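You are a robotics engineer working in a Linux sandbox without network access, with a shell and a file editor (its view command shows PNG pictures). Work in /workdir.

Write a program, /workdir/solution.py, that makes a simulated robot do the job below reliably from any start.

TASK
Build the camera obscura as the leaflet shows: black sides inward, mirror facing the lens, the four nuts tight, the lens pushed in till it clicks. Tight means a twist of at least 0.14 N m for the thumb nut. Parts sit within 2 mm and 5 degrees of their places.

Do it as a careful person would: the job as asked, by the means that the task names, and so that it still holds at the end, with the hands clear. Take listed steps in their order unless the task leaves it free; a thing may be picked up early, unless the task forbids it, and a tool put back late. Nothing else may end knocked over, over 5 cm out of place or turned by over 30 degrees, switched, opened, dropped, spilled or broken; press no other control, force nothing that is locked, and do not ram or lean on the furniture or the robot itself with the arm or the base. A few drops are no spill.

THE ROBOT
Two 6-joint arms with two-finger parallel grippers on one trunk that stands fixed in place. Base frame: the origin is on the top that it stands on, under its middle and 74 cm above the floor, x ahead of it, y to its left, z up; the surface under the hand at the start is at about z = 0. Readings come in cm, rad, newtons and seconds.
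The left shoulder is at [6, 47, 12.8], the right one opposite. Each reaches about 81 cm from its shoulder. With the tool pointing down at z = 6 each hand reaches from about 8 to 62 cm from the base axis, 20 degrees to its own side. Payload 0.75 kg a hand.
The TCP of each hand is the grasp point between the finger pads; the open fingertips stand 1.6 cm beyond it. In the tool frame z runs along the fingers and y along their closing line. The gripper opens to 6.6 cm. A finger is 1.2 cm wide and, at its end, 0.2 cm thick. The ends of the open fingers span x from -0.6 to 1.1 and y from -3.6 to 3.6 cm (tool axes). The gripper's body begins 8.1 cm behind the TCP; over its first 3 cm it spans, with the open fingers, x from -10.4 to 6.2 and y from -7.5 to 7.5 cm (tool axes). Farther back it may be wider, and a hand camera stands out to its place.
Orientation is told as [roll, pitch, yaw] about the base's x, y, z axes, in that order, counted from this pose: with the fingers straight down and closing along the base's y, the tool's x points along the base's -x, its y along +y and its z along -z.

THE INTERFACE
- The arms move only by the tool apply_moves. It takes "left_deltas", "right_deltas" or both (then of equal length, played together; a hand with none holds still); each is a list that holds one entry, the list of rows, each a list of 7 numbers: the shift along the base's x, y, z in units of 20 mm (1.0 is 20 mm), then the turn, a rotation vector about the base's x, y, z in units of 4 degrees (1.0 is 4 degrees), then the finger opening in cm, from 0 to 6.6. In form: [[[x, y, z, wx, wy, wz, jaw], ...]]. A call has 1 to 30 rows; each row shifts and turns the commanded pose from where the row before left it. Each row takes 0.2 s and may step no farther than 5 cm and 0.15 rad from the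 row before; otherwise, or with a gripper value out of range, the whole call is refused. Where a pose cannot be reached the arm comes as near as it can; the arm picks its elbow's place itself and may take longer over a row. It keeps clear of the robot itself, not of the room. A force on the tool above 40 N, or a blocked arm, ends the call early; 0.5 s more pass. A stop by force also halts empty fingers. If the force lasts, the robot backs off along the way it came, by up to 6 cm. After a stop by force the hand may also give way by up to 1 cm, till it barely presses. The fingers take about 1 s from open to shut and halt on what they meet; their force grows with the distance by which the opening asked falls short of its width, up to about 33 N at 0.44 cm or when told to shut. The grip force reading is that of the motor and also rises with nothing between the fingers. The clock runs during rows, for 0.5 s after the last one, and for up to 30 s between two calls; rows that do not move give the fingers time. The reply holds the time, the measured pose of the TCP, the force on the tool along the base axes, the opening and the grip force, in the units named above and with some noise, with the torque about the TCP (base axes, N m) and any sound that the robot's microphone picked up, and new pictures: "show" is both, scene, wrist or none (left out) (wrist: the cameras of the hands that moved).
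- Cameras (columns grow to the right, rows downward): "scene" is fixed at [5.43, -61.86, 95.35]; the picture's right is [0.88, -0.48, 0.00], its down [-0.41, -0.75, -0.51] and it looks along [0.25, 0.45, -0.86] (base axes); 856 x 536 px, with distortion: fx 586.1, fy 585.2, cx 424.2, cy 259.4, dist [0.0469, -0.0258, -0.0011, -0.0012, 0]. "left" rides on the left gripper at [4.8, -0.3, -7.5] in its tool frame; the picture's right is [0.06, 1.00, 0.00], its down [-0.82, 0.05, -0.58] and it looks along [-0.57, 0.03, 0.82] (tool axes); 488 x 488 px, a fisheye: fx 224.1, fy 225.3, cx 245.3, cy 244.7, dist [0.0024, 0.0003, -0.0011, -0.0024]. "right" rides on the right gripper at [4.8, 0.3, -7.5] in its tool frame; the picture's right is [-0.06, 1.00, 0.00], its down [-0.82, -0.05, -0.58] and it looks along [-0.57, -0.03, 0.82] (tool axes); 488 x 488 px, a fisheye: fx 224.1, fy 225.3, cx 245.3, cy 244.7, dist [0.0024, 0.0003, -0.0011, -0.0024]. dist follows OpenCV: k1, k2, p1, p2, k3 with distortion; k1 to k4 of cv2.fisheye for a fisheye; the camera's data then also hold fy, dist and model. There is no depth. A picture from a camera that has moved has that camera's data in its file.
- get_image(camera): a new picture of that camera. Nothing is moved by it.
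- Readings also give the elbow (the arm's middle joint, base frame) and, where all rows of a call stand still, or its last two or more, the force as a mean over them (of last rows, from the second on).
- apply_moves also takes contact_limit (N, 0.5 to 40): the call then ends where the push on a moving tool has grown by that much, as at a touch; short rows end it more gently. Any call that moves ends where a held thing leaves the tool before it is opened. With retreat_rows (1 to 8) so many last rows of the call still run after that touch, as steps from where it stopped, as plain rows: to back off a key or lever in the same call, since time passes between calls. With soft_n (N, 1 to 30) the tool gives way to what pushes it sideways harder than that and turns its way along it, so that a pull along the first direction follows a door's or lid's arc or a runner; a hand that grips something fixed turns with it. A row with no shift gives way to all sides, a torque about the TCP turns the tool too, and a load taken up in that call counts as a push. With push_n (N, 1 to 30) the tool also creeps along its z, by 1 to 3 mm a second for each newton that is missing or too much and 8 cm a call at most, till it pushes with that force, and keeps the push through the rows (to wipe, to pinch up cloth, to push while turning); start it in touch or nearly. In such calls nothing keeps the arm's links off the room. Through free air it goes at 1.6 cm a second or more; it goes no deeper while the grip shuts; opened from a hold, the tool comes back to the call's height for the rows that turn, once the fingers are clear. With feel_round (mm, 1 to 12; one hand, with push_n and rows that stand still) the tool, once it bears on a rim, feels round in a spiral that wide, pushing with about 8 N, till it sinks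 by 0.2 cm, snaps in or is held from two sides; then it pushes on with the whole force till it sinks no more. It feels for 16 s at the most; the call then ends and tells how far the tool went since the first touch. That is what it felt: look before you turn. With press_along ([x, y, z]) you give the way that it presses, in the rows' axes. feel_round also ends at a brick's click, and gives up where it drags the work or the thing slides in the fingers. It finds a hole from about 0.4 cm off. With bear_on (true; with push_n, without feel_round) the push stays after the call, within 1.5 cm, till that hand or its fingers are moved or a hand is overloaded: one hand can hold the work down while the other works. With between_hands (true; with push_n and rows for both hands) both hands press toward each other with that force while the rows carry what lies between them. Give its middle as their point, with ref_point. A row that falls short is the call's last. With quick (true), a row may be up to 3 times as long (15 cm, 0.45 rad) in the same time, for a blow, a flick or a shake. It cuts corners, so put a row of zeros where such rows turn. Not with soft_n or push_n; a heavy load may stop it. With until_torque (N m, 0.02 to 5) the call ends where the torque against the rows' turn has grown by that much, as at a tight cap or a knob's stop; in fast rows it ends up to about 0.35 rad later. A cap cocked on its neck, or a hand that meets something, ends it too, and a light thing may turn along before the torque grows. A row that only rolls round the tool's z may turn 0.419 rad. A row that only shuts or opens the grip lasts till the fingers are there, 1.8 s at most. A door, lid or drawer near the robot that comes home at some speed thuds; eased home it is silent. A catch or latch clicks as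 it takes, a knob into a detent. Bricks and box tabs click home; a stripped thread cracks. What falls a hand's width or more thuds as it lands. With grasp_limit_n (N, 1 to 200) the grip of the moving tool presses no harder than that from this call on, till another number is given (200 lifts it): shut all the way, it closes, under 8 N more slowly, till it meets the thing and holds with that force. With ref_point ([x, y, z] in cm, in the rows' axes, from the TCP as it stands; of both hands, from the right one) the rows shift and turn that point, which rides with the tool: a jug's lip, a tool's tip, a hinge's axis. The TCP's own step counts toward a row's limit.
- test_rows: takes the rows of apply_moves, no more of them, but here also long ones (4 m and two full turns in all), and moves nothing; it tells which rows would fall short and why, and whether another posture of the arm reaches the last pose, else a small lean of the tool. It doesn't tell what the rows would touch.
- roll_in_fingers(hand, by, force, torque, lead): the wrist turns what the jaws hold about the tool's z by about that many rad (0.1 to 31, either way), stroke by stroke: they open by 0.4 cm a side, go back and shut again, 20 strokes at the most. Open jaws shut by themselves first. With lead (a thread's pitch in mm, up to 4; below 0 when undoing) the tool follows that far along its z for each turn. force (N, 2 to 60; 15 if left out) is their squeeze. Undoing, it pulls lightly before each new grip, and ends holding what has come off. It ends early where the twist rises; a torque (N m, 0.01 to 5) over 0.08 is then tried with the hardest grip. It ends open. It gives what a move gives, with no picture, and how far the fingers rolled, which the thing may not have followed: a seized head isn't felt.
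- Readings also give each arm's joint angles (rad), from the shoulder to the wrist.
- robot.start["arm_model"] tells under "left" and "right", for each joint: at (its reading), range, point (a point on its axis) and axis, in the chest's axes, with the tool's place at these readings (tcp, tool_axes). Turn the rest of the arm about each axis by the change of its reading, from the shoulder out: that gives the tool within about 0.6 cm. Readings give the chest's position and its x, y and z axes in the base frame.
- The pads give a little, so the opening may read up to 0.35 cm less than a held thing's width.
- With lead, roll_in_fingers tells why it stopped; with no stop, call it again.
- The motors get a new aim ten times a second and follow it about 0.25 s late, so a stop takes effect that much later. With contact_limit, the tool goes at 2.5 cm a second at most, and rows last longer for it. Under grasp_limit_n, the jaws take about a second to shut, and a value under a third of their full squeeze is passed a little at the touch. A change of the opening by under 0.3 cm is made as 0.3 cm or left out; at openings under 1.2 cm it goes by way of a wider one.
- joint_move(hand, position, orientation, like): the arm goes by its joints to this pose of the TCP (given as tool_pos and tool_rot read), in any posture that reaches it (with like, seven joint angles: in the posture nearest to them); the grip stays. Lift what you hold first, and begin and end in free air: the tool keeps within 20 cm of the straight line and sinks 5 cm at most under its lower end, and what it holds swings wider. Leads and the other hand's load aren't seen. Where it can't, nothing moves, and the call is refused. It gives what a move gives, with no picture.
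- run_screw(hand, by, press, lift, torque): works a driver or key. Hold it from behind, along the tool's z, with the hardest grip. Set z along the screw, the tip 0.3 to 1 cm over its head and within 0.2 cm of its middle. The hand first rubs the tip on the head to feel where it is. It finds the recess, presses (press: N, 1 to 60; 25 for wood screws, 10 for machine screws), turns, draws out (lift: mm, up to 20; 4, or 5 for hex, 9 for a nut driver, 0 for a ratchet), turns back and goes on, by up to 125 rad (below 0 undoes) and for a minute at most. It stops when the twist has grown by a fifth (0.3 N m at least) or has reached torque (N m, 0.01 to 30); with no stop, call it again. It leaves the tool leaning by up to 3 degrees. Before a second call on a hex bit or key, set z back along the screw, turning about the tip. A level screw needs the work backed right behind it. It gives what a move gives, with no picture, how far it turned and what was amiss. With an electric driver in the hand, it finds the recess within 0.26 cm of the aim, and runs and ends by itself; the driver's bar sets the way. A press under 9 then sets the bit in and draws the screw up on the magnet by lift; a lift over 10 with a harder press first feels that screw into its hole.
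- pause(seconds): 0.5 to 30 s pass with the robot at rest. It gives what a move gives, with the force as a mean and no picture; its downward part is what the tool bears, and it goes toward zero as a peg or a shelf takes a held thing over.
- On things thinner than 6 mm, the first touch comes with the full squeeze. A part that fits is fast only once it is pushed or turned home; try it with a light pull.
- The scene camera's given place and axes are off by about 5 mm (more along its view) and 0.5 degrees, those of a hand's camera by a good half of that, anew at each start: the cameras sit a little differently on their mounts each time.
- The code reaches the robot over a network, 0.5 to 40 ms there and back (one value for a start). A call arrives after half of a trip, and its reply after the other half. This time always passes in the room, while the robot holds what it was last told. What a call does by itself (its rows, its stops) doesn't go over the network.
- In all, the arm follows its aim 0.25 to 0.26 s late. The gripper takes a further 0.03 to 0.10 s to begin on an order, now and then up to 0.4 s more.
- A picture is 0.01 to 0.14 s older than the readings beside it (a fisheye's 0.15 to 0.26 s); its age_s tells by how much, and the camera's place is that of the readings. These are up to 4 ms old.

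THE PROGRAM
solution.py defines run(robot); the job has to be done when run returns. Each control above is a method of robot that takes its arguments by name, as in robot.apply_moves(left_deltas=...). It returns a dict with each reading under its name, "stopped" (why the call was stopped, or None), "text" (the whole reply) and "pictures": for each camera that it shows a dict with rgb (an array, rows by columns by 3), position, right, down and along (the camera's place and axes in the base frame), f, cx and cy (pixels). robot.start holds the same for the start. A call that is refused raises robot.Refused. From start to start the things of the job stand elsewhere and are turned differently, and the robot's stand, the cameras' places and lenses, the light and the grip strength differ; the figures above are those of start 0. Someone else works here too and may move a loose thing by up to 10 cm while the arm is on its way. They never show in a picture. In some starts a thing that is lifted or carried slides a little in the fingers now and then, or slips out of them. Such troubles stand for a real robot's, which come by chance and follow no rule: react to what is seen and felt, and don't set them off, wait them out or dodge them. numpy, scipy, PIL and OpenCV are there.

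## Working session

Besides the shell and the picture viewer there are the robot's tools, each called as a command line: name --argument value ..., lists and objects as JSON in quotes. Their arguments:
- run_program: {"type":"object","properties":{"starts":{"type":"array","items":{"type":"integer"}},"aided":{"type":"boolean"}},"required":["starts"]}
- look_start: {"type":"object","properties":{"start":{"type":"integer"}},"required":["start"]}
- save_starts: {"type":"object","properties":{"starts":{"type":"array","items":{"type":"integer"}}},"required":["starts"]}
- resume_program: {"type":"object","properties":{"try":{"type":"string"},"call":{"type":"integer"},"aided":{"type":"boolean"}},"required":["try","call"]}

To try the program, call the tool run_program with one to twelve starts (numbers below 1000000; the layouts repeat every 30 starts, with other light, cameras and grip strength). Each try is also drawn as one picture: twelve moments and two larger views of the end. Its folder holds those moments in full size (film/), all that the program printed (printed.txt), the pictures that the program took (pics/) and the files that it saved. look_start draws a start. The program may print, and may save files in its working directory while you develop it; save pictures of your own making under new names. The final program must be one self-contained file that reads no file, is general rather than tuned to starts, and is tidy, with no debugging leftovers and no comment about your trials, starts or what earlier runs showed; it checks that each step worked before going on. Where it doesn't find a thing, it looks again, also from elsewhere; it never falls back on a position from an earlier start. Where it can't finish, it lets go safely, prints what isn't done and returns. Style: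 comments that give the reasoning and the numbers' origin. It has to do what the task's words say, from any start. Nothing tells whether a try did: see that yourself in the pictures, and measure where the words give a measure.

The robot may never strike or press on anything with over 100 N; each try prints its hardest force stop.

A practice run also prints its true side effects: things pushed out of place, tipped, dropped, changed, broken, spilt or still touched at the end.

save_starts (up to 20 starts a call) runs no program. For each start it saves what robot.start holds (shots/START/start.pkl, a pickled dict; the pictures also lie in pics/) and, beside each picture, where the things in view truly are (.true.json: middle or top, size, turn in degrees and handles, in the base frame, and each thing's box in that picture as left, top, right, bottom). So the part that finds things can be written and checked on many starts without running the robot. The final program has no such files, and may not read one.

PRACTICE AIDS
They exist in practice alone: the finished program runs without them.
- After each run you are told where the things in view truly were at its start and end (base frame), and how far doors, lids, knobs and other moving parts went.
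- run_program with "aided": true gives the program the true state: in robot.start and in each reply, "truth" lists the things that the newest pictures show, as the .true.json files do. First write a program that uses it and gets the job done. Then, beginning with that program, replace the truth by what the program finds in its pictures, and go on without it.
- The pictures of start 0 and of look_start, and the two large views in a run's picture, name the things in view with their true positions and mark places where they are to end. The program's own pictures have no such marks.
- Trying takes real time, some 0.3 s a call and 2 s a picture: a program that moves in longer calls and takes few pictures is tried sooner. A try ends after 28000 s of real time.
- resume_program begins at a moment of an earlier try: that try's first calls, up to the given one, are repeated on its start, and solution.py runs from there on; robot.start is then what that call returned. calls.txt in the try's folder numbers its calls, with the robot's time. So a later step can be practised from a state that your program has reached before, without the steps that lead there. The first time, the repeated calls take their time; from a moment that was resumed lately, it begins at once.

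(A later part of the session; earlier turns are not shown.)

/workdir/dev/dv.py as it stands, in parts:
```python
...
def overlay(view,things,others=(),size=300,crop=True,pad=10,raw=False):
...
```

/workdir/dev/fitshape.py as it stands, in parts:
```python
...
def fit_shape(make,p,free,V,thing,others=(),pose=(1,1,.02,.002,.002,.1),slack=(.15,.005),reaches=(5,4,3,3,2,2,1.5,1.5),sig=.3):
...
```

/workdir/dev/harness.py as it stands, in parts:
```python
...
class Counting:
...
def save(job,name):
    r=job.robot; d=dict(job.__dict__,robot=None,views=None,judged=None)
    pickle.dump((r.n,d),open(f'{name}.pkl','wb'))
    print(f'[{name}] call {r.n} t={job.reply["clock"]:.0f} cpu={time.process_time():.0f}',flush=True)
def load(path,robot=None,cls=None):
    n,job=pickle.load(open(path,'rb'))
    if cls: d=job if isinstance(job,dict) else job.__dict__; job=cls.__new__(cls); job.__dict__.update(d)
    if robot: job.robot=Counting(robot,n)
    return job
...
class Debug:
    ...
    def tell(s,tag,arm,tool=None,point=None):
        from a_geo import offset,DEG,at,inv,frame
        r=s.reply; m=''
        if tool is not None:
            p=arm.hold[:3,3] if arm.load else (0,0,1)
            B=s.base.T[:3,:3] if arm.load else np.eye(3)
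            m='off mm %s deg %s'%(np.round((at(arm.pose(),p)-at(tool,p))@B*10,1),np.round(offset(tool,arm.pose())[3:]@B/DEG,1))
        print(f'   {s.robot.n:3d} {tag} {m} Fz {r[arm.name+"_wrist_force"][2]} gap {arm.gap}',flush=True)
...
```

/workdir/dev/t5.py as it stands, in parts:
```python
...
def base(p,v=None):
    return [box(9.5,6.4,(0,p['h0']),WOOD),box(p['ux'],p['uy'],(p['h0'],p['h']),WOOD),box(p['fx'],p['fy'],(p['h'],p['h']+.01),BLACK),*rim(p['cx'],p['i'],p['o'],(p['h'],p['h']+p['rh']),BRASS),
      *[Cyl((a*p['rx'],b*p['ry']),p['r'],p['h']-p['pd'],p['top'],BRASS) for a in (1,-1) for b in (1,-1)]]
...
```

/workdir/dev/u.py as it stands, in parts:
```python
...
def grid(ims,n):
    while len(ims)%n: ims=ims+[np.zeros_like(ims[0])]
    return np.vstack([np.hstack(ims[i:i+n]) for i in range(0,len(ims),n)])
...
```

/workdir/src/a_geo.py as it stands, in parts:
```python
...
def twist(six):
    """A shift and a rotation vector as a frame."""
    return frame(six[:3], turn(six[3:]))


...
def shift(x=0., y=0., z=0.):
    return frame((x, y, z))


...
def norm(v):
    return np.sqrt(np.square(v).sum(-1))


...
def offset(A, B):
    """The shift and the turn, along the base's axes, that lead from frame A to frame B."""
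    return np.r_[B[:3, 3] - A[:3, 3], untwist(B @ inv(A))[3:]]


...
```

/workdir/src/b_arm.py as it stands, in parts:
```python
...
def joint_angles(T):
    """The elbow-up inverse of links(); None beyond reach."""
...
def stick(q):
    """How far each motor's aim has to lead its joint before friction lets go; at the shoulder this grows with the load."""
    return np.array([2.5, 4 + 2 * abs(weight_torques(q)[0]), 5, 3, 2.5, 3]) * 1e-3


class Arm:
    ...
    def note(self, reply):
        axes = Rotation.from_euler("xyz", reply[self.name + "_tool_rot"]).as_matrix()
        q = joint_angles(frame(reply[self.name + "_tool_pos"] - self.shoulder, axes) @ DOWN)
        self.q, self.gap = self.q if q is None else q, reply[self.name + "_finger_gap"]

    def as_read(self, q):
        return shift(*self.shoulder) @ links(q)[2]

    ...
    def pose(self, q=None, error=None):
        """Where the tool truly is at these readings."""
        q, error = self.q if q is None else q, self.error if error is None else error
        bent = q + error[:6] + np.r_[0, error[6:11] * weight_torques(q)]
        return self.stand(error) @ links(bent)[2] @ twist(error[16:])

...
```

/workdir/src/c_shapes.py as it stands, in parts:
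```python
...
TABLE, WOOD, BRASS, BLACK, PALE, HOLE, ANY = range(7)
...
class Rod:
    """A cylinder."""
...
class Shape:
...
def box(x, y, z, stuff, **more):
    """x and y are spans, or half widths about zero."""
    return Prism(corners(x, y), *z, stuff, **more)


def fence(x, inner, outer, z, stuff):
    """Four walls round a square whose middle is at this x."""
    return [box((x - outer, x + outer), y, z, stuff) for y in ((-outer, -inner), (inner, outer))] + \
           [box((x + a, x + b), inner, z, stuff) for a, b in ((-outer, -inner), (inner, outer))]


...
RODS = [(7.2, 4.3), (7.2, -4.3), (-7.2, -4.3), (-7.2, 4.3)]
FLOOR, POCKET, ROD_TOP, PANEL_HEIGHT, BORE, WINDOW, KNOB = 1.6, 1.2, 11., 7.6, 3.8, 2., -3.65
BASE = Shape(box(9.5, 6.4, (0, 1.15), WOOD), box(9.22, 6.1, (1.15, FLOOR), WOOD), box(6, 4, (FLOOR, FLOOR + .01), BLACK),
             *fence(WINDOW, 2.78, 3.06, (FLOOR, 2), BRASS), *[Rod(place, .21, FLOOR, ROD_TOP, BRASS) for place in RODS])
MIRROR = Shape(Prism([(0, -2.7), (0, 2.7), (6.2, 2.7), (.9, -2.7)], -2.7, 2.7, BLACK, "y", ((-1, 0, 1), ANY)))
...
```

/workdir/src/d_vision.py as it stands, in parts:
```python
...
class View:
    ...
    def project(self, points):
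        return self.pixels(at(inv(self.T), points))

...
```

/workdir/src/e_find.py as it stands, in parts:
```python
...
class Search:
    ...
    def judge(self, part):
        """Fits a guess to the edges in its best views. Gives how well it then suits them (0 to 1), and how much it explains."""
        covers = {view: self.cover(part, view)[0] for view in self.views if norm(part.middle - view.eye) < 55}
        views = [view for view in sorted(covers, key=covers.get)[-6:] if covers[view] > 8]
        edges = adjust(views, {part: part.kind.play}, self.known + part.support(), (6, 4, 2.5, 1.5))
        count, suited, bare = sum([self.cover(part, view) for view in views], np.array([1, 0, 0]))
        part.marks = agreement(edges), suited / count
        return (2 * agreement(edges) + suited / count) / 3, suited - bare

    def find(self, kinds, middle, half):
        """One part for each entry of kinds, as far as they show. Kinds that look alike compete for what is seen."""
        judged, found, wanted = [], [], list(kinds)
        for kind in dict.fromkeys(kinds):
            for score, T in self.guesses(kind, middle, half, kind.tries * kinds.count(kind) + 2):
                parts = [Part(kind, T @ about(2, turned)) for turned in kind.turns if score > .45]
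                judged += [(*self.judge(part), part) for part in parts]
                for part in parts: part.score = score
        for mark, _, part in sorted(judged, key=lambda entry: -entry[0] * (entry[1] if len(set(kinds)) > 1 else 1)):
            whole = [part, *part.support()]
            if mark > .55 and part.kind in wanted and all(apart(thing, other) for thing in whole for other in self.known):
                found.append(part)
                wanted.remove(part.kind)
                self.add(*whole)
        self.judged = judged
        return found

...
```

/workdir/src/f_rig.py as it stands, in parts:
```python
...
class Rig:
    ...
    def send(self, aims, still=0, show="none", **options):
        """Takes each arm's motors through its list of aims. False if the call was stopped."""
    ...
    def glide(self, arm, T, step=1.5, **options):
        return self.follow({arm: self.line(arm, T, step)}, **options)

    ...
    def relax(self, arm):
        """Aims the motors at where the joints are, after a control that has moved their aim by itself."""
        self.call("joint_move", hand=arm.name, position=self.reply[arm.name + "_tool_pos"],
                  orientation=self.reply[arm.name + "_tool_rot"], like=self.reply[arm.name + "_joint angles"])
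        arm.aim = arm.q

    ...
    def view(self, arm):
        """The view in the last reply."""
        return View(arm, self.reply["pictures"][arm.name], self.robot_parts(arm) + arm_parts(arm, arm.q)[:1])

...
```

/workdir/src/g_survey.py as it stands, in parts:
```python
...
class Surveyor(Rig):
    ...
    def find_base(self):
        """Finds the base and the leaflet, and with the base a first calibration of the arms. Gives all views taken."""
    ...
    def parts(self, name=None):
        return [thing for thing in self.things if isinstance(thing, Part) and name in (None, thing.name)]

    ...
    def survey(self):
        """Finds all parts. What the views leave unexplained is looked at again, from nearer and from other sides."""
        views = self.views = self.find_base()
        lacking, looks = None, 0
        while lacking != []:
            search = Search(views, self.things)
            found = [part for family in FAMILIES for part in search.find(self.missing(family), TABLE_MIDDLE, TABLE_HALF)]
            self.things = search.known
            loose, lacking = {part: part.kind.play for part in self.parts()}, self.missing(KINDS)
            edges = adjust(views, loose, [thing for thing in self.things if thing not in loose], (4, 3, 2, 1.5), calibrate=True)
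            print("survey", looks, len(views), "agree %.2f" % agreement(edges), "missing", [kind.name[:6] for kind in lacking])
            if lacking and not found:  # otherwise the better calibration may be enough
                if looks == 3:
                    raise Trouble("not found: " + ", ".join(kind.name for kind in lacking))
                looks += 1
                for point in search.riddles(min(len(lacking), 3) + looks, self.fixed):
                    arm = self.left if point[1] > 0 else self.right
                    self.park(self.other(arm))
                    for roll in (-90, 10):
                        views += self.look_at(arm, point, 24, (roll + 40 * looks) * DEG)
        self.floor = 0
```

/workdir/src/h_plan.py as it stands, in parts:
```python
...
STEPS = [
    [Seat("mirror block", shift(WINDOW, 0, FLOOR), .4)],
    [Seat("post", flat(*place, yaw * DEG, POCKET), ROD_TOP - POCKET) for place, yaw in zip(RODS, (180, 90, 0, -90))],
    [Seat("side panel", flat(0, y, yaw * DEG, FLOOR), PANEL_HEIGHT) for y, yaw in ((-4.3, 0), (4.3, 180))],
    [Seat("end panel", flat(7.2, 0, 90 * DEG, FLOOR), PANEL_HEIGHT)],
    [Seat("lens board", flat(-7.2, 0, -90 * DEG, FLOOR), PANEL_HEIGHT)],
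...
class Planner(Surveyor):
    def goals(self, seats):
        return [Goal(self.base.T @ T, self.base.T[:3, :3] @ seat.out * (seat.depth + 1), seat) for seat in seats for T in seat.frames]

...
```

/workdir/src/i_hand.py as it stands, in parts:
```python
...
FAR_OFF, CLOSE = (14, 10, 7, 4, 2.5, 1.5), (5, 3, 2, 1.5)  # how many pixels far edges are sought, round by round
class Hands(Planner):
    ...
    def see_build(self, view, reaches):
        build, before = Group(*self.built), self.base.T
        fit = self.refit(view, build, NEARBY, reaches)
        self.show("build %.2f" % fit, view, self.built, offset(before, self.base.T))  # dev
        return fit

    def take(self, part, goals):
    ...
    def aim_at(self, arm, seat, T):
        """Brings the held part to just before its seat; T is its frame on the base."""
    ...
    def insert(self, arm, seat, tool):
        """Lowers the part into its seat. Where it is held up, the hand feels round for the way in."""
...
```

```bash
cd /workdir; cut -c1-130 runs/020_start24/printed.txt | grep -v "part 0\|at grasp\|shut" | head -90
```

```text
  take mirror block right cost 0.0 lean 0
    40 hold 0.75 0.89 mm [-0.  -0.2 -0.2] deg [ 0.2 -0.3 -0.2]
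    41 hold 0.38 0.51 mm [ 1.   0.1 -0.6] deg [ 0.   1.  -0.2]
    41 build 0.76 mm [-0.5 -0.1  0.5] deg [ 0.2 -0.1  0.1]
    44 hold 0.51 0.46 mm [ 0.3 -0.1 -0.3] deg [ 0.2  0.2 -0. ]
    44 build 0.75 mm [ 0.2  0.2 -0.1] deg [ 0. -0. -0.]
    45 aimed off mm [-0.1  0.2  2. ] deg [ 0.2  0.2 -0. ] Fz 3.6 gap 5.28
[aimed_0_1] call 45 t=182 cpu=2
    46 down -0.3 off mm [ 0.2 -0.2  0.2] deg [ 0.1  0.2 -0.1] Fz 11.4 gap 5.28
    49 build 0.79 mm [ 0.4 -0.1  0.4] deg [-0.1 -0.2 -0.1]
    49 placed mm [ 0.  -0.2 -1.7] deg [-0.  -1.5  0.1]
[step0] call 49 t=186 cpu=2
  take post left cost 0.0 lean 0
    63 hold 0.58 0.81 mm [-0.2 -0.1 -0.8] deg [0.  0.2 0.1]
    65 hold 0.70 0.76 mm [-0.5 -0.   0.4] deg [-0.   0.4  0.3]
    65 build 0.91 mm [ 0.7  1.3 -0.8] deg [0.1 0.1 0.2]
    68 hold 0.71 0.77 mm [-0.6  0.   0.4] deg [0.  0.5 0.3]
    68 build 0.89 mm [-0.2 -0.4 -0. ] deg [ 0.   0.1 -0.1]
    72 aimed off mm [0.8 1.5 5.5] deg [ 0.3 -0.3  0.1] Fz -0.5 gap 2.1
[aimed_1_4] call 72 t=227 cpu=3
    73 down 9.4 off mm [-1.2 -0.4 91.8] deg [-0.2  0.2  0.1] Fz 1.2 gap 2.1
    74 down 6.7 off mm [-1.  -0.9 69.5] deg [ 0.1 -0.  -0. ] Fz 3.3 gap 2.1
    75 down 4.4 off mm [-0.7 -0.9 47.1] deg [ 0.2 -0.6  0. ] Fz 3.4 gap 2.1
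    76 down 2.2 off mm [-0.6 -0.6 28.3] deg [ 0.3 -0.5 -0.1] Fz 3.5 gap 2.1
    79 felt off mm [-1.  -1.5  3.1] deg [-0.3 -0.1 -0.7] Fz 7.5 gap 2.1
    80 down -0.4 off mm [-0.3 -1.1  2.6] deg [-0.  -0.1 -0.4] Fz 20.7 gap 2.1
   stop: ['the left tool went since the first touch: [0.13, -0.08, -0.43]', 'stopped in row 2 (left hand): it sank and bears again
    82 felt off mm [-1.2  0.5 -1.5] deg [ 0.1  0.8 -0. ] Fz -1.3 gap 2.1
    85 build 0.83 mm [-0.3 -0.8  0.6] deg [-0.1  0.1 -0.4]
    85 placed mm [-0.5 -0.1 -1.3] deg [ 0.4  0.1 -0.1]
  take post right cost 0.0 lean 0
    96 hold 0.32 0.70 mm [-0.2 -0.4 -0.7] deg [-0.4 -0.2  0.3]
    97 hold 0.62 0.63 mm [ 0.1  0.  -0.2] deg [-0.1 -0.1  0. ]
    97 build 0.75 mm [-0.1 -1.  -0. ] deg [ 0.  -0.1 -0.1]
   100 hold 0.62 0.65 mm [ 0.2  0.1 -0.3] deg [-0.2  0.   0.1]
   100 build 0.76 mm [-0.   0.2 -0.4] deg [ 0.  -0.1 -0.1]
   102 aimed off mm [0.4 0.2 2.1] deg [ 0.1 -0.1 -0. ] Fz -4.0 gap 2.13
[aimed_1_3] call 102 t=297 cpu=5
   103 down 9.1 off mm [-3.4  1.5 96.2] deg [ 0.2  0.8 -0.2] Fz 18.2 gap 2.13
   stop: ['the right tool went since the first touch: [-0.22, 0.05, -0.82]', 'stopped in row 2 (right hand): it sank and bears aga
   105 felt off mm [-4.  -0.5 88. ] deg [ 0.4  0.9 -0.1] Fz 0.4 gap 2.13
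   106 down 6.3 off mm [-2.9  0.2 65.6] deg [-0.1  0.6 -0.1] Fz 9.2 gap 2.13
   107 down 4.1 off mm [-1.7 -0.1 41.6] deg [-0.1  0.5 -0. ] Fz 4.1 gap 2.13
   108 down 1.7 off mm [-1.1 -0.2 17. ] deg [-0.1  0.6 -0.1] Fz 4.1 gap 2.13
   109 down -0.4 off mm [-1.3 -0.4  2.9] deg [-0.1  0.8 -0.1] Fz 22.5 gap 2.13
   112 felt off mm [ 1.3 -1.1  2.6] deg [-0.1  0.2 -0.1] Fz 7.3 gap 2.13
   113 down -0.4 off mm [ 1.3 -0.9  2.4] deg [ 0.1  0.2 -0.2] Fz 25.4 gap 2.13
   116 felt off mm [ 3.9 -1.5  1.9] deg [ 0.2 -0.4 -0.1] Fz 8.2 gap 2.13
   117 down -0.4 off mm [ 3.9 -1.5  1.7] deg [-0.  -0.3 -0.1] Fz 24.2 gap 2.13
   120 felt off mm [ 6.8 -2.1  1. ] deg [ 0.3 -0.8 -0.6] Fz 9.3 gap 2.13
   123 build 0.68 mm [ 0.7 -4.4 -0.1] deg [-0.2  0.2 -3.4]
   123 placed mm [-1.1 -0.1  4.4] deg [-0.1  0.8  2.7]
  take post left cost 0.6 lean 15
   135 hold 0.63 0.66 mm [ 0.1  0.  -0.1] deg [ 0.   0.2 -0.2]
   137 hold 0.44 0.49 mm [ 1.2 -0.1 -0.7] deg [0.1 4.6 0.1]
   137 build 0.83 mm [0.7 0.5 0. ] deg [-0.  -0.1  0.2]
   140 hold 0.39 0.46 mm [ 1.8 -0.2 -1.2] deg [0.1 6.  0.1]
   140 build 0.83 mm [ 0.5 -0.1 -0.1] deg [ 0.1 -0.1 -0.1]
   144 aimed off mm [-0.6  0.4  3.8] deg [0.1 0.  0.1] Fz -3.0 gap 2.13
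[aimed_1_2] call 144 t=403 cpu=6
   145 down 9.3 off mm [-0.2  0.2 92.5] deg [ 0.   0.1 -0.2] Fz 1.6 gap 2.13
   146 down 6.7 off mm [-0.4 -1.  68.3] deg [ 0.2 -0.2  0.1] Fz 3.3 gap 2.13
   147 down 4.3 off mm [-0.3 -0.7 46.7] deg [ 0.4 -0.5 -0.6] Fz 3.0 gap 2.13
   148 down 2.2 off mm [ 0.3 -0.3 29.6] deg [ 0.6 -0.8 -0.5] Fz 5.3 gap 2.13
   stop: ['the left tool went since the first touch: [0.04, -0.01, -0.4]', 'stopped in row 2 (left hand): it sank and bears again,
   150 felt off mm [ 0.  -0.8 -0.5] deg [ 0.  -0.2 -0.8] Fz 5.0 gap 2.13
   153 build 0.79 mm [-0.6  0.7  0.4] deg [0.1 0.1 0.5]
   153 placed mm [-0.5  0.6 -0.4] deg [ 0.4  0.1 -1. ]
  take post right cost 0.8 lean 30
   163 hold 0.44 0.69 mm [ 0.3 -0.5 -0.8] deg [-0.1 -0.4  0.1]
   164 hold 0.17 0.77 mm [-2.3  0.3  2.1] deg [ 0.3  2.4 -0.2]
   164 build 0.80 mm [0.3 0.1 0. ] deg [-0.2  0.3 -0.5]
   167 hold 0.80 0.79 mm [-0.1 -0.   0.1] deg [0.2 0.3 0.1]
   167 build 0.82 mm [-0.5 -0.1  0.3] deg [-0.1  0.2  0.2]
   169 aimed off mm [-0.3  0.1  3.6] deg [-0.   0.1 -0.2] Fz -0.2 gap 2.06
[aimed_1_1] call 169 t=463 cpu=8
   170 down 9.3 off mm [-1.5  0.4 95.4] deg [0.2 0.2 0.1] Fz 9.5 gap 2.1
   171 down 8.6 off mm [-6.  -0.1 94.4] deg [-0.1  1.5  0.3] Fz 16.2 gap 2.1
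   stop: ['the right tool went since the first touch: [-0.01, -0.27, -0.8]', 'stopped in row 2 (right hand): it sank and bears aga
   173 felt off mm [-4.8  0.6 86.5] deg [-0.2  2.3  0.5] Fz -1.6 gap 2.06
   174 down 6.1 off mm [-6.6 -0.7 76.5] deg [-0.1  2.6  0.4] Fz 24.9 gap 2.1
   stop: ['the right tool went since the first touch: [0.01, -0.28, -2.01]', 'stopped in row 2 (right hand): it sank and bears aga
   176 felt off mm [-3.3  0.5 55.9] deg [-0.3  2.3  0.5] Fz -0.2 gap 2.1
   177 down 3.1 off mm [-0.9 -0.6 36.1] deg [-0.1  0.6  0.3] Fz 10.0 gap 2.1
   180 felt off mm [ 4.2 -5.1 -0.5] deg [ 0.1  0.7 -0.1] Fz 5.5 gap 2.1
   183 build 0.73 mm [-4.7 -3.5  0.6] deg [ 0.3 -0.1 -0.5]
   183 placed mm [-1.1 -0.3  1.6] deg [ 0.4 -0.1  0.6]
[step1] call 183 t=508 cpu=8
  take side panel right cost 0.3 lean 15
   194 hold 0.42 0.39 mm [-0.8  0.3 -5. ] deg [0.3 2.  1.5]
```

View /workdir/runs/020_start24/film.png

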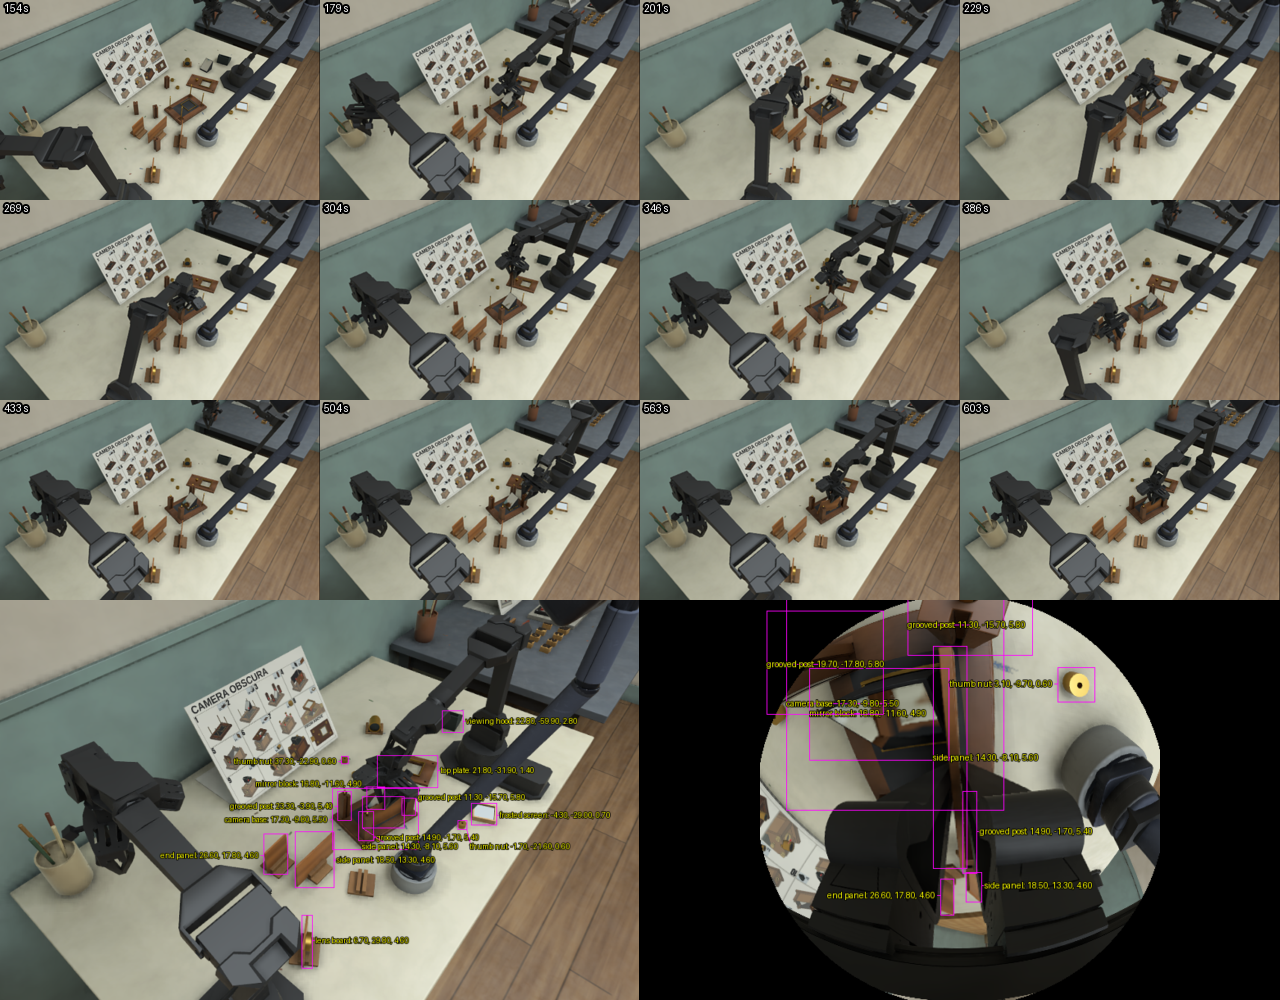

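```bash
cd /workdir/dev; ls ../runs/020_start24/pics | head -40 | tr '\n' ' '; cat fitshape.py; cat > t27.py <<'E'
from dv import *
from harness import *
from i_hand import *
import glob
job=load('/workdir/runs/020_start24/step0.pkl',None,Hands)
v=job.view(job.right); B=job.base.T
ims=[]
def plane(v,T,x0,y0,w,z,s=110):
    a,b=np.meshgrid(np.arange(int(w*s))/s,np.arange(int(w*s))/s)
    P=at(T,np.stack([x0-w/2+a,y0+w/2-b,z+0*a],-1)); m=v.project(P).astype(np.float32)
    im=cv2.remap(v.rgb,m[...,0],m[...,1],cv2.INTER_CUBIC)
    im=np.clip((im/255.)**.7*330-30,0,255).astype(np.uint8)
    for k in (-1.1,1.1):
        p=int((w/2+k)*s); im[p,::12]=im[::12,p]=(0,255,255)
    return im
for r in RODS: ims.append(plane(v,B,*r,3.6,1.6))
job=load('/workdir/runs/020_start24/aimed_0_1.pkl',None,Hands)
u.save('/workdir/a.png',u.grid(ims,4))
E
python t27.py
```

```text
047_left.json 047_left.png 049_right.json 049_right.png 052_right.json 052_right.png 058_right.json 058_right.png 059_right.json 059_right.png 063_right.json 063_right.png 068_right.json 068_right.png 071_left.json 071_left.png 072_left.json 072_left.png 074_left.json 074_left.png 084_left.json 084_left.png 087_left.json 087_left.png 090_left.json 090_left.png 110_left.json 110_left.png 112_right.json 112_right.png 114_right.json 114_right.png 122_right.json 122_right.png 123_right.json 123_right.png 126_right.json 126_right.png 153_right.json 153_right.png """Fits a shape's parameters (and its pose, and each view's slack) to the edges in some views."""
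from dv import *
def fit_shape(make,p,free,V,thing,others=(),pose=(1,1,.02,.002,.002,.1),slack=(.15,.005),reaches=(5,4,3,3,2,2,1.5,1.5),sig=.3):
    p=dict(p); n=len(free); p0=np.array([p[k] for k in free]); T0=thing.T; S0=[v.slack.copy() for v in V]
    sizes=np.r_[[sig]*n,pose,np.tile(np.repeat(slack,3),len(V))]; x=np.zeros(len(sizes))
    for reach in reaches:
        thing.shape=make(p); H=np.diag(1/sizes**2); g=-x/sizes**2; E=[]
        alt=[make({**p,k:p[k]+1e-3}) for k in free]
        for i,v in enumerate(V):
            e=v.edges(thing,list(others),2.)
            if not e: continue
            E.append(e); e.match(reach); eye=at(inv(thing.T),v.eye)
            L=np.vstack([s.outline(eye) for s in thing.shape.solids]); d=L[:,1]-L[:,0]
            f=np.clip(((e.points[:,None]-L[None,:,0])*d).sum(2)/((d*d).sum(1)+1e-12),0,1)
            j=norm(L[None,:,0]+f[...,None]*d-e.points[:,None]).argmin(1); f=f[np.arange(len(j)),j][:,None]
            C=inv(v.T)@thing.T; lev=lambda P:(v.pixels(P)*e.across).sum(1)
            P=at(C,e.points); l0=lev(P); J=np.zeros((len(P),len(x)))
            for k,a in enumerate(alt):
                L1=np.vstack([s.outline(eye) for s in a.solids])
                if len(L1)==len(L): J[:,k]=(lev(at(C,L1[j,0]*(1-f)+L1[j,1]*f))-l0)/1e-3
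            for k in range(6):
                t=twist(np.eye(6)[k]*1e-5)
                J[:,n+k]=(lev(at(C@t,e.points))-l0)/1e-5; J[:,n+6+6*i+k]=(lev(at(inv(t),P))-l0)/1e-5
            m=e.goal-l0; w=e.weight/(1+(m/max(.5,reach*.3))**2)
            H+=(J.T*w)@J; g+=(J.T*w)@m
        x=x+np.linalg.solve(H,g)
        for k,name in enumerate(free): p[name]=p0[k]+x[k]
        thing.T=T0@twist(x[n:n+6])
        for i,v in enumerate(V): v.slack=S0[i]+x[n+6+6*i:n+12+6*i]; v.place()
    sd=np.sqrt(np.diag(np.linalg.inv(H)))
    print({k:f"{p[k]:.3f}~{sd[i]:.3f}" for i,k in enumerate(free)},'agree %.2f'%agreement(E)); thing.shape=make(p)
    return p
```

View /workdir/a.png

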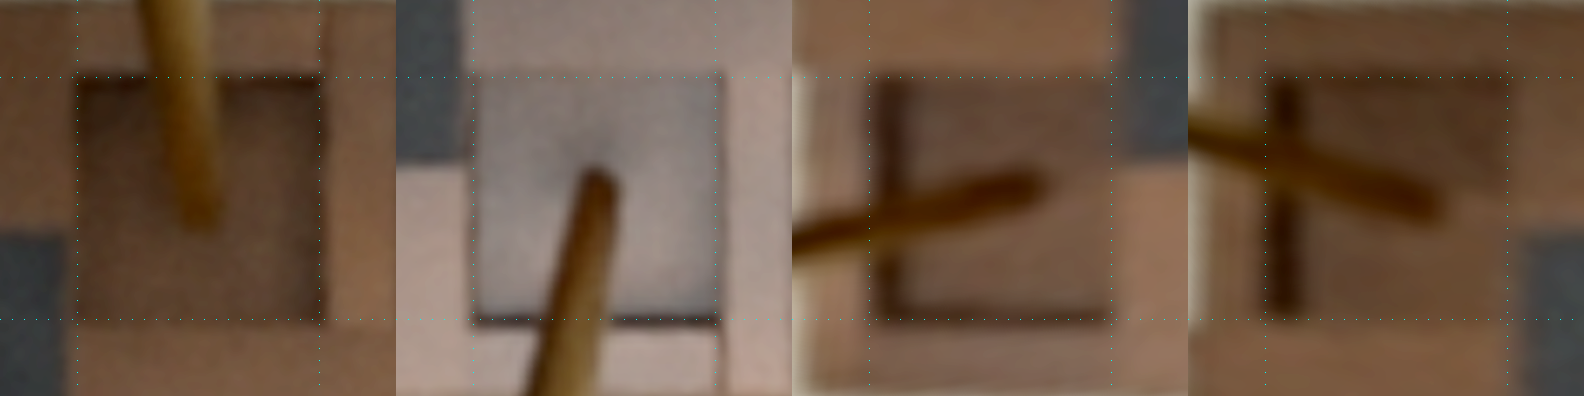

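```bash
cd /workdir
cat > solution.py <<'E'
import os; os.environ['OPENBLAS_NUM_THREADS']='1'
import sys; sys.path.insert(0,'/workdir/dev')
from harness import *
from i_hand import *
class J(Hands,Debug): pass
def run(robot):
    cv2.setNumThreads(1)
    job=load(f'/workdir/runs/020_start24/aimed_1_3.pkl',robot,J)
    arm,seat,T=job.cur
    job.glide(arm,shift(0,.6,.8)@arm.pose()); job.glide(arm,shift(0,0,-.6)@arm.pose())
    P=arm.as_read(arm.aim); q0=arm.q; P0=arm.pose()
    for dz in (0,-.2,-.3,-.4,-.5,-.6,-.8,-1,-1.3,-1.3,-1,-.7,-.4,0):
        job.send({arm:[joint_angles(shift(*-arm.shoulder)@shift(z=dz)@P)]},2); r=job.reply
        print('%4.1f'%dz,np.round(offset(P0,arm.pose())[:3]*10,1),np.round((arm.aim-arm.q)*1e3).astype(int),r['right_mean force'],r['right_wrist_torque'])
    print(q0,stick(q0)*1e3)
E
```

```text
(no output)
```

resume_program --try "020_start24" --call 102

```text
start 24: the program ran to its end; ended at 314 s after 16 calls; force stops 0; side effects: obscura post1 is still touched; picture: runs/021_start24/film.png
truly, at the start (base frame, cm): camera base middle [17.8, -8.7, 5.5], turned -102.0 degrees; mirror block middle [27.6, -45.2, 3.1], turned -94.0 degrees; grooved post middle [26.8, 5.2, 4.0], turned 148.0 degrees; grooved post middle [36.1, -16.0, 4.0], turned 80.0 degrees; grooved post middle [13.9, 19.2, 4.0], turned -11.0 degrees; grooved post middle [35.9, 9.7, 4.0], turned -45.0 degrees; side panel middle [7.9, 9.7, 4.6], turned -60.0 degrees; side panel middle [18.5, 13.3, 4.6], turned -90.0 degrees; end panel middle [26.6, 17.8, 4.6], turned -88.0 degrees; lens board middle [6.7, 29.8, 4.6], turned -56.0 degrees; top plate middle [21.8, -31.9, 1.4], turned -165.0 degrees; frosted screen middle [-4.3, -29.0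, 0.7], turned -68.0 degrees; viewing hood middle [22.8, -59.9, 2.8], turned -81.0 degrees; thumb nut middle [37.3, -22.9, 0.6], turned 71.0 degrees; thumb nut middle [-1.7, -21.6, 0.6], turned 85.0 degrees; thumb nut middle [30.9, -19.6, 0.6], turned -100.0 degrees
truly, at the end (base frame, cm): camera base middle [17.8, -8.8, 5.5], turned -103.0 degrees; mirror block middle [17.3, -10.8, 4.9], turned -103.0 degrees; grooved post middle [15.2, -0.9, 5.4], turned -103.0 degrees; grooved post middle [20.4, -16.4, 15.2], turned 77.0 degrees; grooved post middle [13.9, 19.2, 4.0], turned -11.0 degrees; grooved post middle [35.9, 9.7, 4.0], turned -45.0 degrees; side panel middle [7.9, 9.7, 4.6], turned -60.0 degrees; side panel middle [18.5, 13.3, 4.6], turned -90.0 degrees; end panel middle [26.6, 17.8, 4.6], turned -88.0 degrees; lens board middle [6.7, 29.8, 4.6], turned -56.0 degrees; top plate middle [21.8, -31.9, 1.4], turned -165.0 degrees; frosted screen middle [-4.3, -29.0, 0.7], turned -68.0 degrees; viewing hood middle [22.8, -59.9, 2.8], turned -81.0 degrees; thumb nut middle [3.1, -9.7, 0.6], turned 68.0 degrees; thumb nut middle [37.3, -22.9, 0.6], turned 71.0 degrees; thumb nut middle [-1.7, -21.6, 0.6], turned 85.0 degrees
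 0.0 [ 0.3 -0.2 -0.5] [ 1 10  3  1 -1  1] [0.21, 0.62, 3.35] [-0.16, 0.12, -0.02]
-0.2 [ 0.3  0.1 -2.3] [ 1 10  4  1  0  0] [0.12, 1.05, 2.95] [-0.16, 0.11, -0.01]
-0.3 [ 0.3 -0.1 -2.7] [ 1 10  7  0 -5  1] [-0.4, 0.63, 3.25] [-0.13, 0.11, -0.07]
-0.4 [ 0.1 -0.8 -4.9] [ 2 11  1  0 -2  1] [0.22, 1.12, 3.7] [-0.19, 0.08, -0.01]
-0.5 [ 0.1 -0.8 -5.2] [ 2 11  3  0 -4  1] [0.04, 0.55, 3.23] [-0.15, 0.1, -0.01]
-0.6 [ 0.2 -0.5 -5.6] [ 1 12  4  1 -4  1] [0.41, 0.7, 3.9] [-0.16, 0.12, -0.03]
-0.8 [ 0.4 -0.1 -6.5] [ 2 12  8  0 -6  2] [0.31, 0.39, 9.55] [-0.28, 0.18, 0.0]
-1.0 [ 0.7  0.5 -6.9] [ 2 14 12 -1 -8  3] [-0.49, 2.6, 13.89] [-0.42, 0.2, -0.01]
-1.3 [ 0.7  1.8 -7.2] [ 1 17 17  0 -7  3] [1.33, 5.36, 18.83] [-0.4, 0.19, -0.03]
-1.3 [ 0.7  1.8 -7.2] [ 1 17 17  0 -7  3] [1.89, 5.07, 18.55] [-0.35, 0.16, -0.02]
-1.0 [ 0.6  1.7 -7.1] [ 0 16  9  0  2  2] [0.85, 3.67, 11.71] [0.1, 0.01, 0.02]
-0.7 [ 0.5  1.1 -7.1] [ 1 15  0  0 11  2] [0.7, 2.12, 5.27] [0.32, -0.07, 0.02]
-0.4 [-0.6 -1.6 -7.2] [ 0 12 -7  2  4  1] [-1.23, -4.39, -1.79] [0.21, -0.06, 0.01]
 0.0 [-1.1 -2.6 -5.4] [  0  10 -12   1   4   0] [-2.75, -6.22, -3.56] [0.22, -0.01, 0.0]
[ 1.17 -0.06  1.79 -0.02  1.36 -0.15] [ 2.5  13.08  5.    3.    2.5   3.  ]
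```

```bash
cd /workdir
cat > solution.py <<'E'
import os; os.environ['OPENBLAS_NUM_THREADS']='1'
import sys; sys.path.insert(0,'/workdir/dev')
from harness import *
from i_hand import *
class J(Hands,Debug): pass
def run(robot):
    cv2.setNumThreads(1)
    job=load(f'/workdir/runs/020_start24/aimed_1_3.pkl',robot,J)
    arm,seat,T=job.cur; job.reply=robot.start; arm.note(robot.start); job.relax(arm)
    def tool(height): return job.base.T @ shift(*seat.out * height) @ T @ inv(arm.hold)
    def rosette(n,amp,ph):
        k=np.arange(1,n+1); r=amp*np.sin(k*np.pi/3); a=ph+k*.3
        return np.c_[r*np.cos(a),r*np.sin(a),0*r]
    for trial in range(10):
        job.glide(arm,tool(1.5)); job.glide(arm,tool(.9)); job.glide(arm,tool(.5),free=False)
        job.tell('start',arm,tool(0))
        P=arm.as_read(arm.aim); t0=job.reply['clock']
        for rep in range(2):
            W=rosette(18,.4,trial+rep*2.)
            if trial%2==0:
                job.send({arm:[joint_angles(shift(*(w-arm.shoulder))@P) for w in W]},push_n=2,press_along=[0,0,-1])
            else:
                W[:,2]=-np.linspace(.15,.6,18)
                job.send({arm:[joint_angles(shift(*(w-arm.shoulder))@P) for w in W]})
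            job.tell(['push','ramp'][trial%2]+' %.1fs'%(job.reply['clock']-t0),arm,tool(0))
            if (arm.pose()-tool(0))[2,3]<.08: break
        job.relax(arm)
E
```

```text
(no output)
```

resume_program --try "020_start24" --call 108

```text
start 24: the program ran to its end; ended at 412 s after 59 calls; force stops 0; side effects: obscura post1 is still touched; picture: runs/022_start24/film.png
truly, at the start (base frame, cm): camera base middle [17.8, -8.7, 5.5], turned -102.0 degrees; mirror block middle [27.6, -45.2, 3.1], turned -94.0 degrees; grooved post middle [26.8, 5.2, 4.0], turned 148.0 degrees; grooved post middle [36.1, -16.0, 4.0], turned 80.0 degrees; grooved post middle [13.9, 19.2, 4.0], turned -11.0 degrees; grooved post middle [35.9, 9.7, 4.0], turned -45.0 degrees; side panel middle [7.9, 9.7, 4.6], turned -60.0 degrees; side panel middle [18.5, 13.3, 4.6], turned -90.0 degrees; end panel middle [26.6, 17.8, 4.6], turned -88.0 degrees; lens board middle [6.7, 29.8, 4.6], turned -56.0 degrees; top plate middle [21.8, -31.9, 1.4], turned -165.0 degrees; frosted screen middle [-4.3, -29.0, 0.7], turned -68.0 degrees; viewing hood middle [22.8, -59.9, 2.8], turned -81.0 degrees; thumb nut middle [37.3, -22.9, 0.6], turned 71.0 degrees; thumb nut middle [-1.7, -21.6, 0.6], turned 85.0 degrees; thumb nut middle [30.9, -19.6, 0.6], turned -100.0 degrees
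truly, at the end (base frame, cm): camera base middle [17.8, -9.0, 5.5], turned -103.0 degrees; mirror block middle [17.4, -10.9, 4.9], turned -103.0 degrees; grooved post middle [15.4, -1.0, 5.4], turned -103.0 degrees; grooved post middle [20.4, -17.0, 5.8], turned 77.0 degrees; grooved post middle [13.9, 19.2, 4.0], turned -11.0 degrees; grooved post middle [35.9, 9.7, 4.0], turned -45.0 degrees; side panel middle [7.9, 9.7, 4.6], turned -60.0 degrees; side panel middle [18.5, 13.3, 4.6], turned -90.0 degrees; end panel middle [26.6, 17.8, 4.6], turned -88.0 degrees; lens board middle [6.7, 29.8, 4.6], turned -56.0 degrees; top plate middle [21.8, -31.9, 1.4], turned -165.0 degrees; frosted screen middle [-4.3, -29.0, 0.7], turned -68.0 degrees; viewing hood middle [22.8, -59.9, 2.8], turned -81.0 degrees; thumb nut middle [3.1, -9.7, 0.6], turned 68.0 degrees; thumb nut middle [37.3, -22.9, 0.6], turned 71.0 degrees; thumb nut middle [-1.7, -21.6, 0.6], turned 85.0 degrees
   106 start off mm [ 0.8 -0.5  4. ] deg [-0.1 -0.3  0. ] Fz 4.5 gap 2.13
   107 push 4.2s off mm [ 1.5 -1.1 -0.4] deg [-0.1 -0.5 -0.2] Fz 1.3 gap 2.13
   111 start off mm [ 0.4 -0.6  9.3] deg [-0.1  0.2 -0. ] Fz 6.3 gap 2.13
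   112 ramp 4.1s off mm [ 0.1 -0.4  3.3] deg [ 0.2  0.5 -0.3] Fz 13.4 gap 2.13
   113 ramp 8.2s off mm [ 0.2 -0.3  3.3] deg [ 0.1  0.4 -0.1] Fz 14.9 gap 2.13
   117 start off mm [0.5 0.  6.3] deg [-0.   0.1  0.1] Fz 5.6 gap 2.13
   118 push 4.1s off mm [ 0.9 -0.1  3.2] deg [0.2 0.2 0.2] Fz 2.0 gap 2.13
   119 push 8.3s off mm [ 0.8 -0.2  3.4] deg [-0.2  0.   0.4] Fz 3.8 gap 2.13
   123 start off mm [ 0.7 -0.3  4.3] deg [-0.1  0.1 -0. ] Fz 1.8 gap 2.13
   124 ramp 4.1s off mm [ 0.6 -0.   3.2] deg [-0.1  0.6  0.7] Fz 8.8 gap 2.13
   125 ramp 8.2s off mm [1.  0.1 3.3] deg [-0.   0.5  0.7] Fz 1.7 gap 2.13
   129 start off mm [ 1.4 -0.4  4.6] deg [-0.4 -0.3  0.1] Fz 5.4 gap 2.13
   130 push 4.1s off mm [ 1.7 -0.4  3. ] deg [-0.4 -0.5 -0.2] Fz 7.3 gap 2.13
   131 push 8.2s off mm [ 1.8 -0.4  3.5] deg [-0.4 -0.6 -0.2] Fz 2.1 gap 2.13
   135 start off mm [ 1.5 -0.4  6.7] deg [-0.1 -0.2  0. ] Fz 6.7 gap 2.13
   136 ramp 4.1s off mm [ 1.2 -0.1  3.1] deg [-0.1  0.1 -0. ] Fz 17.0 gap 2.13
   137 ramp 8.2s off mm [ 0.8 -0.1  3. ] deg [-0.1  0.5 -0.1] Fz 12.3 gap 2.13
   141 start off mm [1.5 0.  6.7] deg [ 0.2 -0.3  0. ] Fz 8.2 gap 2.13
   142 push 4.1s off mm [2.  0.  3.2] deg [-0.1 -0.6 -0.1] Fz 0.7 gap 2.13
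   143 push 8.2s off mm [ 1.6 -0.   3.1] deg [-0.1 -0.4 -0.1] Fz 2.4 gap 2.13
   147 start off mm [1.2 0.2 7.4] deg [-0.1 -0.2 -0.5] Fz 3.5 gap 2.13
   148 ramp 4.1s off mm [0.8 0.1 3. ] deg [ 0.2  0.3 -0.5] Fz 9.5 gap 2.13
   149 ramp 8.2s off mm [0.4 0.4 2.8] deg [ 0.2  0.4 -0.5] Fz 11.3 gap 2.13
   153 start off mm [1.1 0.  6.1] deg [ 0.  -0.1  0.2] Fz 3.2 gap 2.13
   154 push 4.1s off mm [ 1.3 -0.3 -1.2] deg [-0.1  0.4 -0. ] Fz 4.9 gap 2.13
   158 start off mm [ 1.1 -0.3  5.2] deg [ 0.1 -0.1 -0.1] Fz 4.8 gap 2.13
   159 ramp 4.1s off mm [0.7 0.2 2.7] deg [ 0.1  0.5 -0.1] Fz 15.1 gap 2.13
   160 ramp 8.2s off mm [0.8 0.4 2.7] deg [ 0.2  0.4 -0.1] Fz 17.0 gap 2.13
```

```bash
cd /workdir/dev; cat > t28.py <<'E'
from fitshape import *
from harness import *
from i_hand import *
def make(p):
    return Shape(box(p['a'],p['b'],(p['z0'],p['z1']),WOOD),box(p['c'],p['d'],(p['z1'],1.8),WOOD),box(p['e'],p['f'],(1.8,1.81),BLACK),
      *fence(p['w'],p['fi'],p['fo'],(1.8,p['fz']),BRASS),*[Rod(pl,p['r'],1.8,p['top'],BRASS) for pl in RODS])
p0=dict(a=9.5,b=6.4,z0=.1,z1=1.38,c=9.22,d=6.1,e=6,f=4,w=2,fi=2.78,fo=3.06,fz=2.2,r=.21,top=11)
for s in (24,3,26):
    job=load(f'/workdir/runs/013_start{s}/survey.pkl',None,Hands); b=job.base; b.T=b.T@shift(z=-.2)
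    V=[v for v in job.views if norm(v.eye-b.middle)<33]
    p=fit_shape(make,p0,[k for k in p0 if k not in 'ab'],V,b,[t for t in job.things if t is not b],pose=(1,1,.3,.002,.002,.1))
ims=[overlay(v,[b],job.things,size=520) for v in V[-3:]]
u.save('/workdir/a.png',u.grid(ims,3))
E
python t28.py
```

```text
{'z0': '0.120~0.096', 'z1': '1.436~0.041', 'c': '9.359~0.012', 'd': '6.310~0.008', 'e': '6.030~0.008', 'f': '4.012~0.005', 'w': '2.045~0.007', 'fi': '2.772~0.005', 'fo': '3.079~0.006', 'fz': '2.210~0.025', 'r': '0.193~0.005', 'top': '11.240~0.043'} agree 0.89
{'z0': '0.067~0.081', 'z1': '1.312~0.033', 'c': '9.236~0.012', 'd': '6.298~0.008', 'e': '6.015~0.007', 'f': '4.003~0.005', 'w': '2.016~0.006', 'fi': '2.763~0.005', 'fo': '3.071~0.005', 'fz': '2.215~0.021', 'r': '0.194~0.005', 'top': '11.142~0.044'} agree 0.88
{'z0': '0.332~0.048', 'z1': '1.285~0.028', 'c': '9.278~0.012', 'd': '6.196~0.009', 'e': '6.010~0.008', 'f': '4.004~0.005', 'w': '2.037~0.008', 'fi': '2.778~0.006', 'fo': '3.062~0.006', 'fz': '2.181~0.018', 'r': '0.202~0.005', 'top': '10.954~0.037'} agree 0.84
```

View /workdir/a.png

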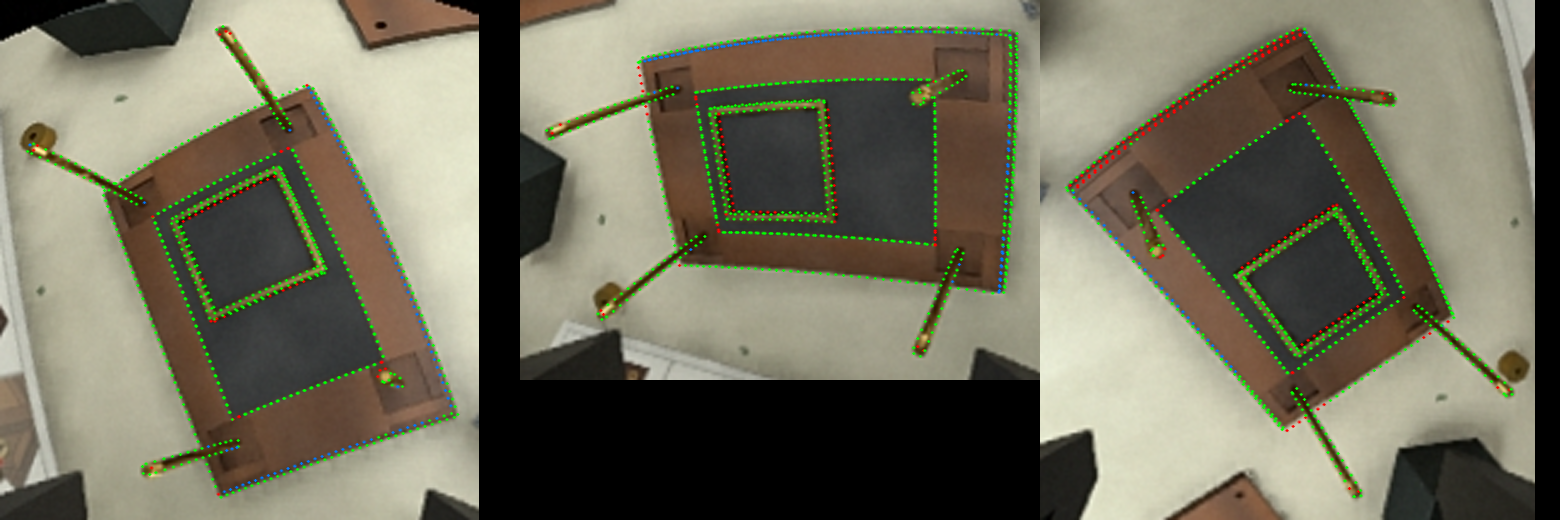

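```bash
cd /workdir; python - <<'E'
p='src/c_shapes.py'; s=open(p).read()
s=s.replace("= 1.6, 1.2, 11., 7.6","= 1.8, 1.4, 11., 7.6")
s=s.replace("box(9.5, 6.4, (0, 1.15), WOOD), box(9.22, 6.1, (1.15, FLOOR), WOOD)","box(9.5, 6.4, (0, POCKET), WOOD), box(9.25, 6.15, (POCKET, FLOOR), WOOD)")
s=s.replace("2.78, 3.06, (FLOOR, 2), BRASS), *[Rod(place, .21,","2.77, 3.07, (FLOOR, 2.2), BRASS), *[Rod(place, .2,")
open(p,'w').write(s)
p='src/g_survey.py'; s=open(p).read()
s=s.replace("for kind in lacking])\n            if","for kind in lacking])  # dev\n            if").replace("views = self.views = self.find_base()","views = self.find_base()\n        self.views = views  # dev")
open(p,'w').write(s)
p='src/e_find.py'; s=open(p).read()
s=s.replace("suited / count\n        return (2","suited / count  # dev\n        return (2").replace("part.score = score\n","part.score = score  # dev\n").replace("self.judged = judged\n","self.judged = judged  # dev\n")
open(p,'w').write(s)
p='dev/harness.py'; s=open(p).read()
s+='''
def quiet(f):
    """prints go to log.txt; only say() reaches the tool's reply"""
    def run(robot):
        import cv2; cv2.setNumThreads(1)
        out=sys.stdout; sys.stdout=open('log.txt','w',buffering=1)
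        try: f(robot)
        except Exception: print(traceback.format_exc()); print(traceback.format_exc()[-600:],file=out)
        finally:
            sys.stdout=out
            print('\\n'.join(SAID)[-1500:])
    return run
SAID=[]
def say(*a): t=' '.join(map(str,a)); SAID.append(t); print(t)
'''
open(p,'w').write(s)
E
cat > solution.py <<'E'
import os; os.environ['OPENBLAS_NUM_THREADS']='1'
import sys; sys.path.insert(0,'/workdir/dev')
from harness import *
from i_hand import *
class J(Hands,Debug): pass
def rosette(n,amp,ph):
    k=np.arange(1,n+1); r=amp*np.sin(k*np.pi/3); a=ph+k*.3
    return np.c_[r*np.cos(a),r*np.sin(a),0*r]
@quiet
def run(robot):
    job=J(Counting(robot)); job.survey(); job.built=[job.base]; save(job,'survey')
    part=job.parts('post')[0]
    arm,goal=job.take(part,job.goals(STEPS[1])); seat=goal.seat; T=seat.frames[0]
    tool=job.aim_at(arm,seat,T); job.cur=arm,seat,T; save(job,'aimed')
    def height(): return (arm.pose() @ arm.hold - tool(0) @ arm.hold)[2, 3]
    def around(W,R=None,point=(0,0,0)):
        P=arm.as_read(arm.aim); C=shift(*at(P,point)); R=0*W if R is None else R
        return [joint_angles(shift(*(w-arm.shoulder))@C@twist(np.r_[0,0,0,r])@inv(C)@P) for w,r in zip(W,R)]
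    for k in range(8):
        job.glide(arm,tool(seat.depth+.2),free=False); job.send({arm:around(rosette(12,.35,k))},push_n=2,press_along=[0,0,-1]); job.tell('rod',arm,tool(0)); job.relax(arm)
        if height()<seat.depth-.4: break
        job.glide(arm,tool(seat.depth+.6))
    else: return
    say('rod',k+1)
    job.glide(arm,tool(1.5),.6); job.cur=arm,seat,T; save(job,'low')
    res={m:[] for m in ('peck','bounce','wide','tilt')}
    for trial in range(16):
        m=list(res)[trial%4]
        job.glide(arm,tool(2)); job.glide(arm,tool(1.2),still=2,show='wrist'); job.see_build(job.view(arm),CLOSE)
        job.glide(arm,tool(.6))
        for rep in range(12 if m=='peck' else 3):
            if m=='peck':
                job.glide(arm,tool(.1),free=False)
            else:
                W=rosette(24,dict(bounce=.25,wide=.8,tilt=.1)[m],trial+rep*2.); R=None
                if m=='bounce': W[:,2]=np.tile([.2,.2,0,0],6)
                if m=='tilt': R=rosette(24,1.5*DEG,trial+rep); R[:,2]=1.5*DEG*np.sin(np.arange(1,25)*np.pi/4)
                job.send({arm:around(W,R)},push_n=2,press_along=[0,0,-1])
            job.tell(m,arm,tool(0))
            if height()<.22: break
            if m=='peck':
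                if rep%2: job.relax(arm)
                job.glide(arm,tool(.7),free=False)
        else: rep=-2
        res[m].append(rep+1); job.relax(arm)
    say(res)
E
```

```text
(no output)
```

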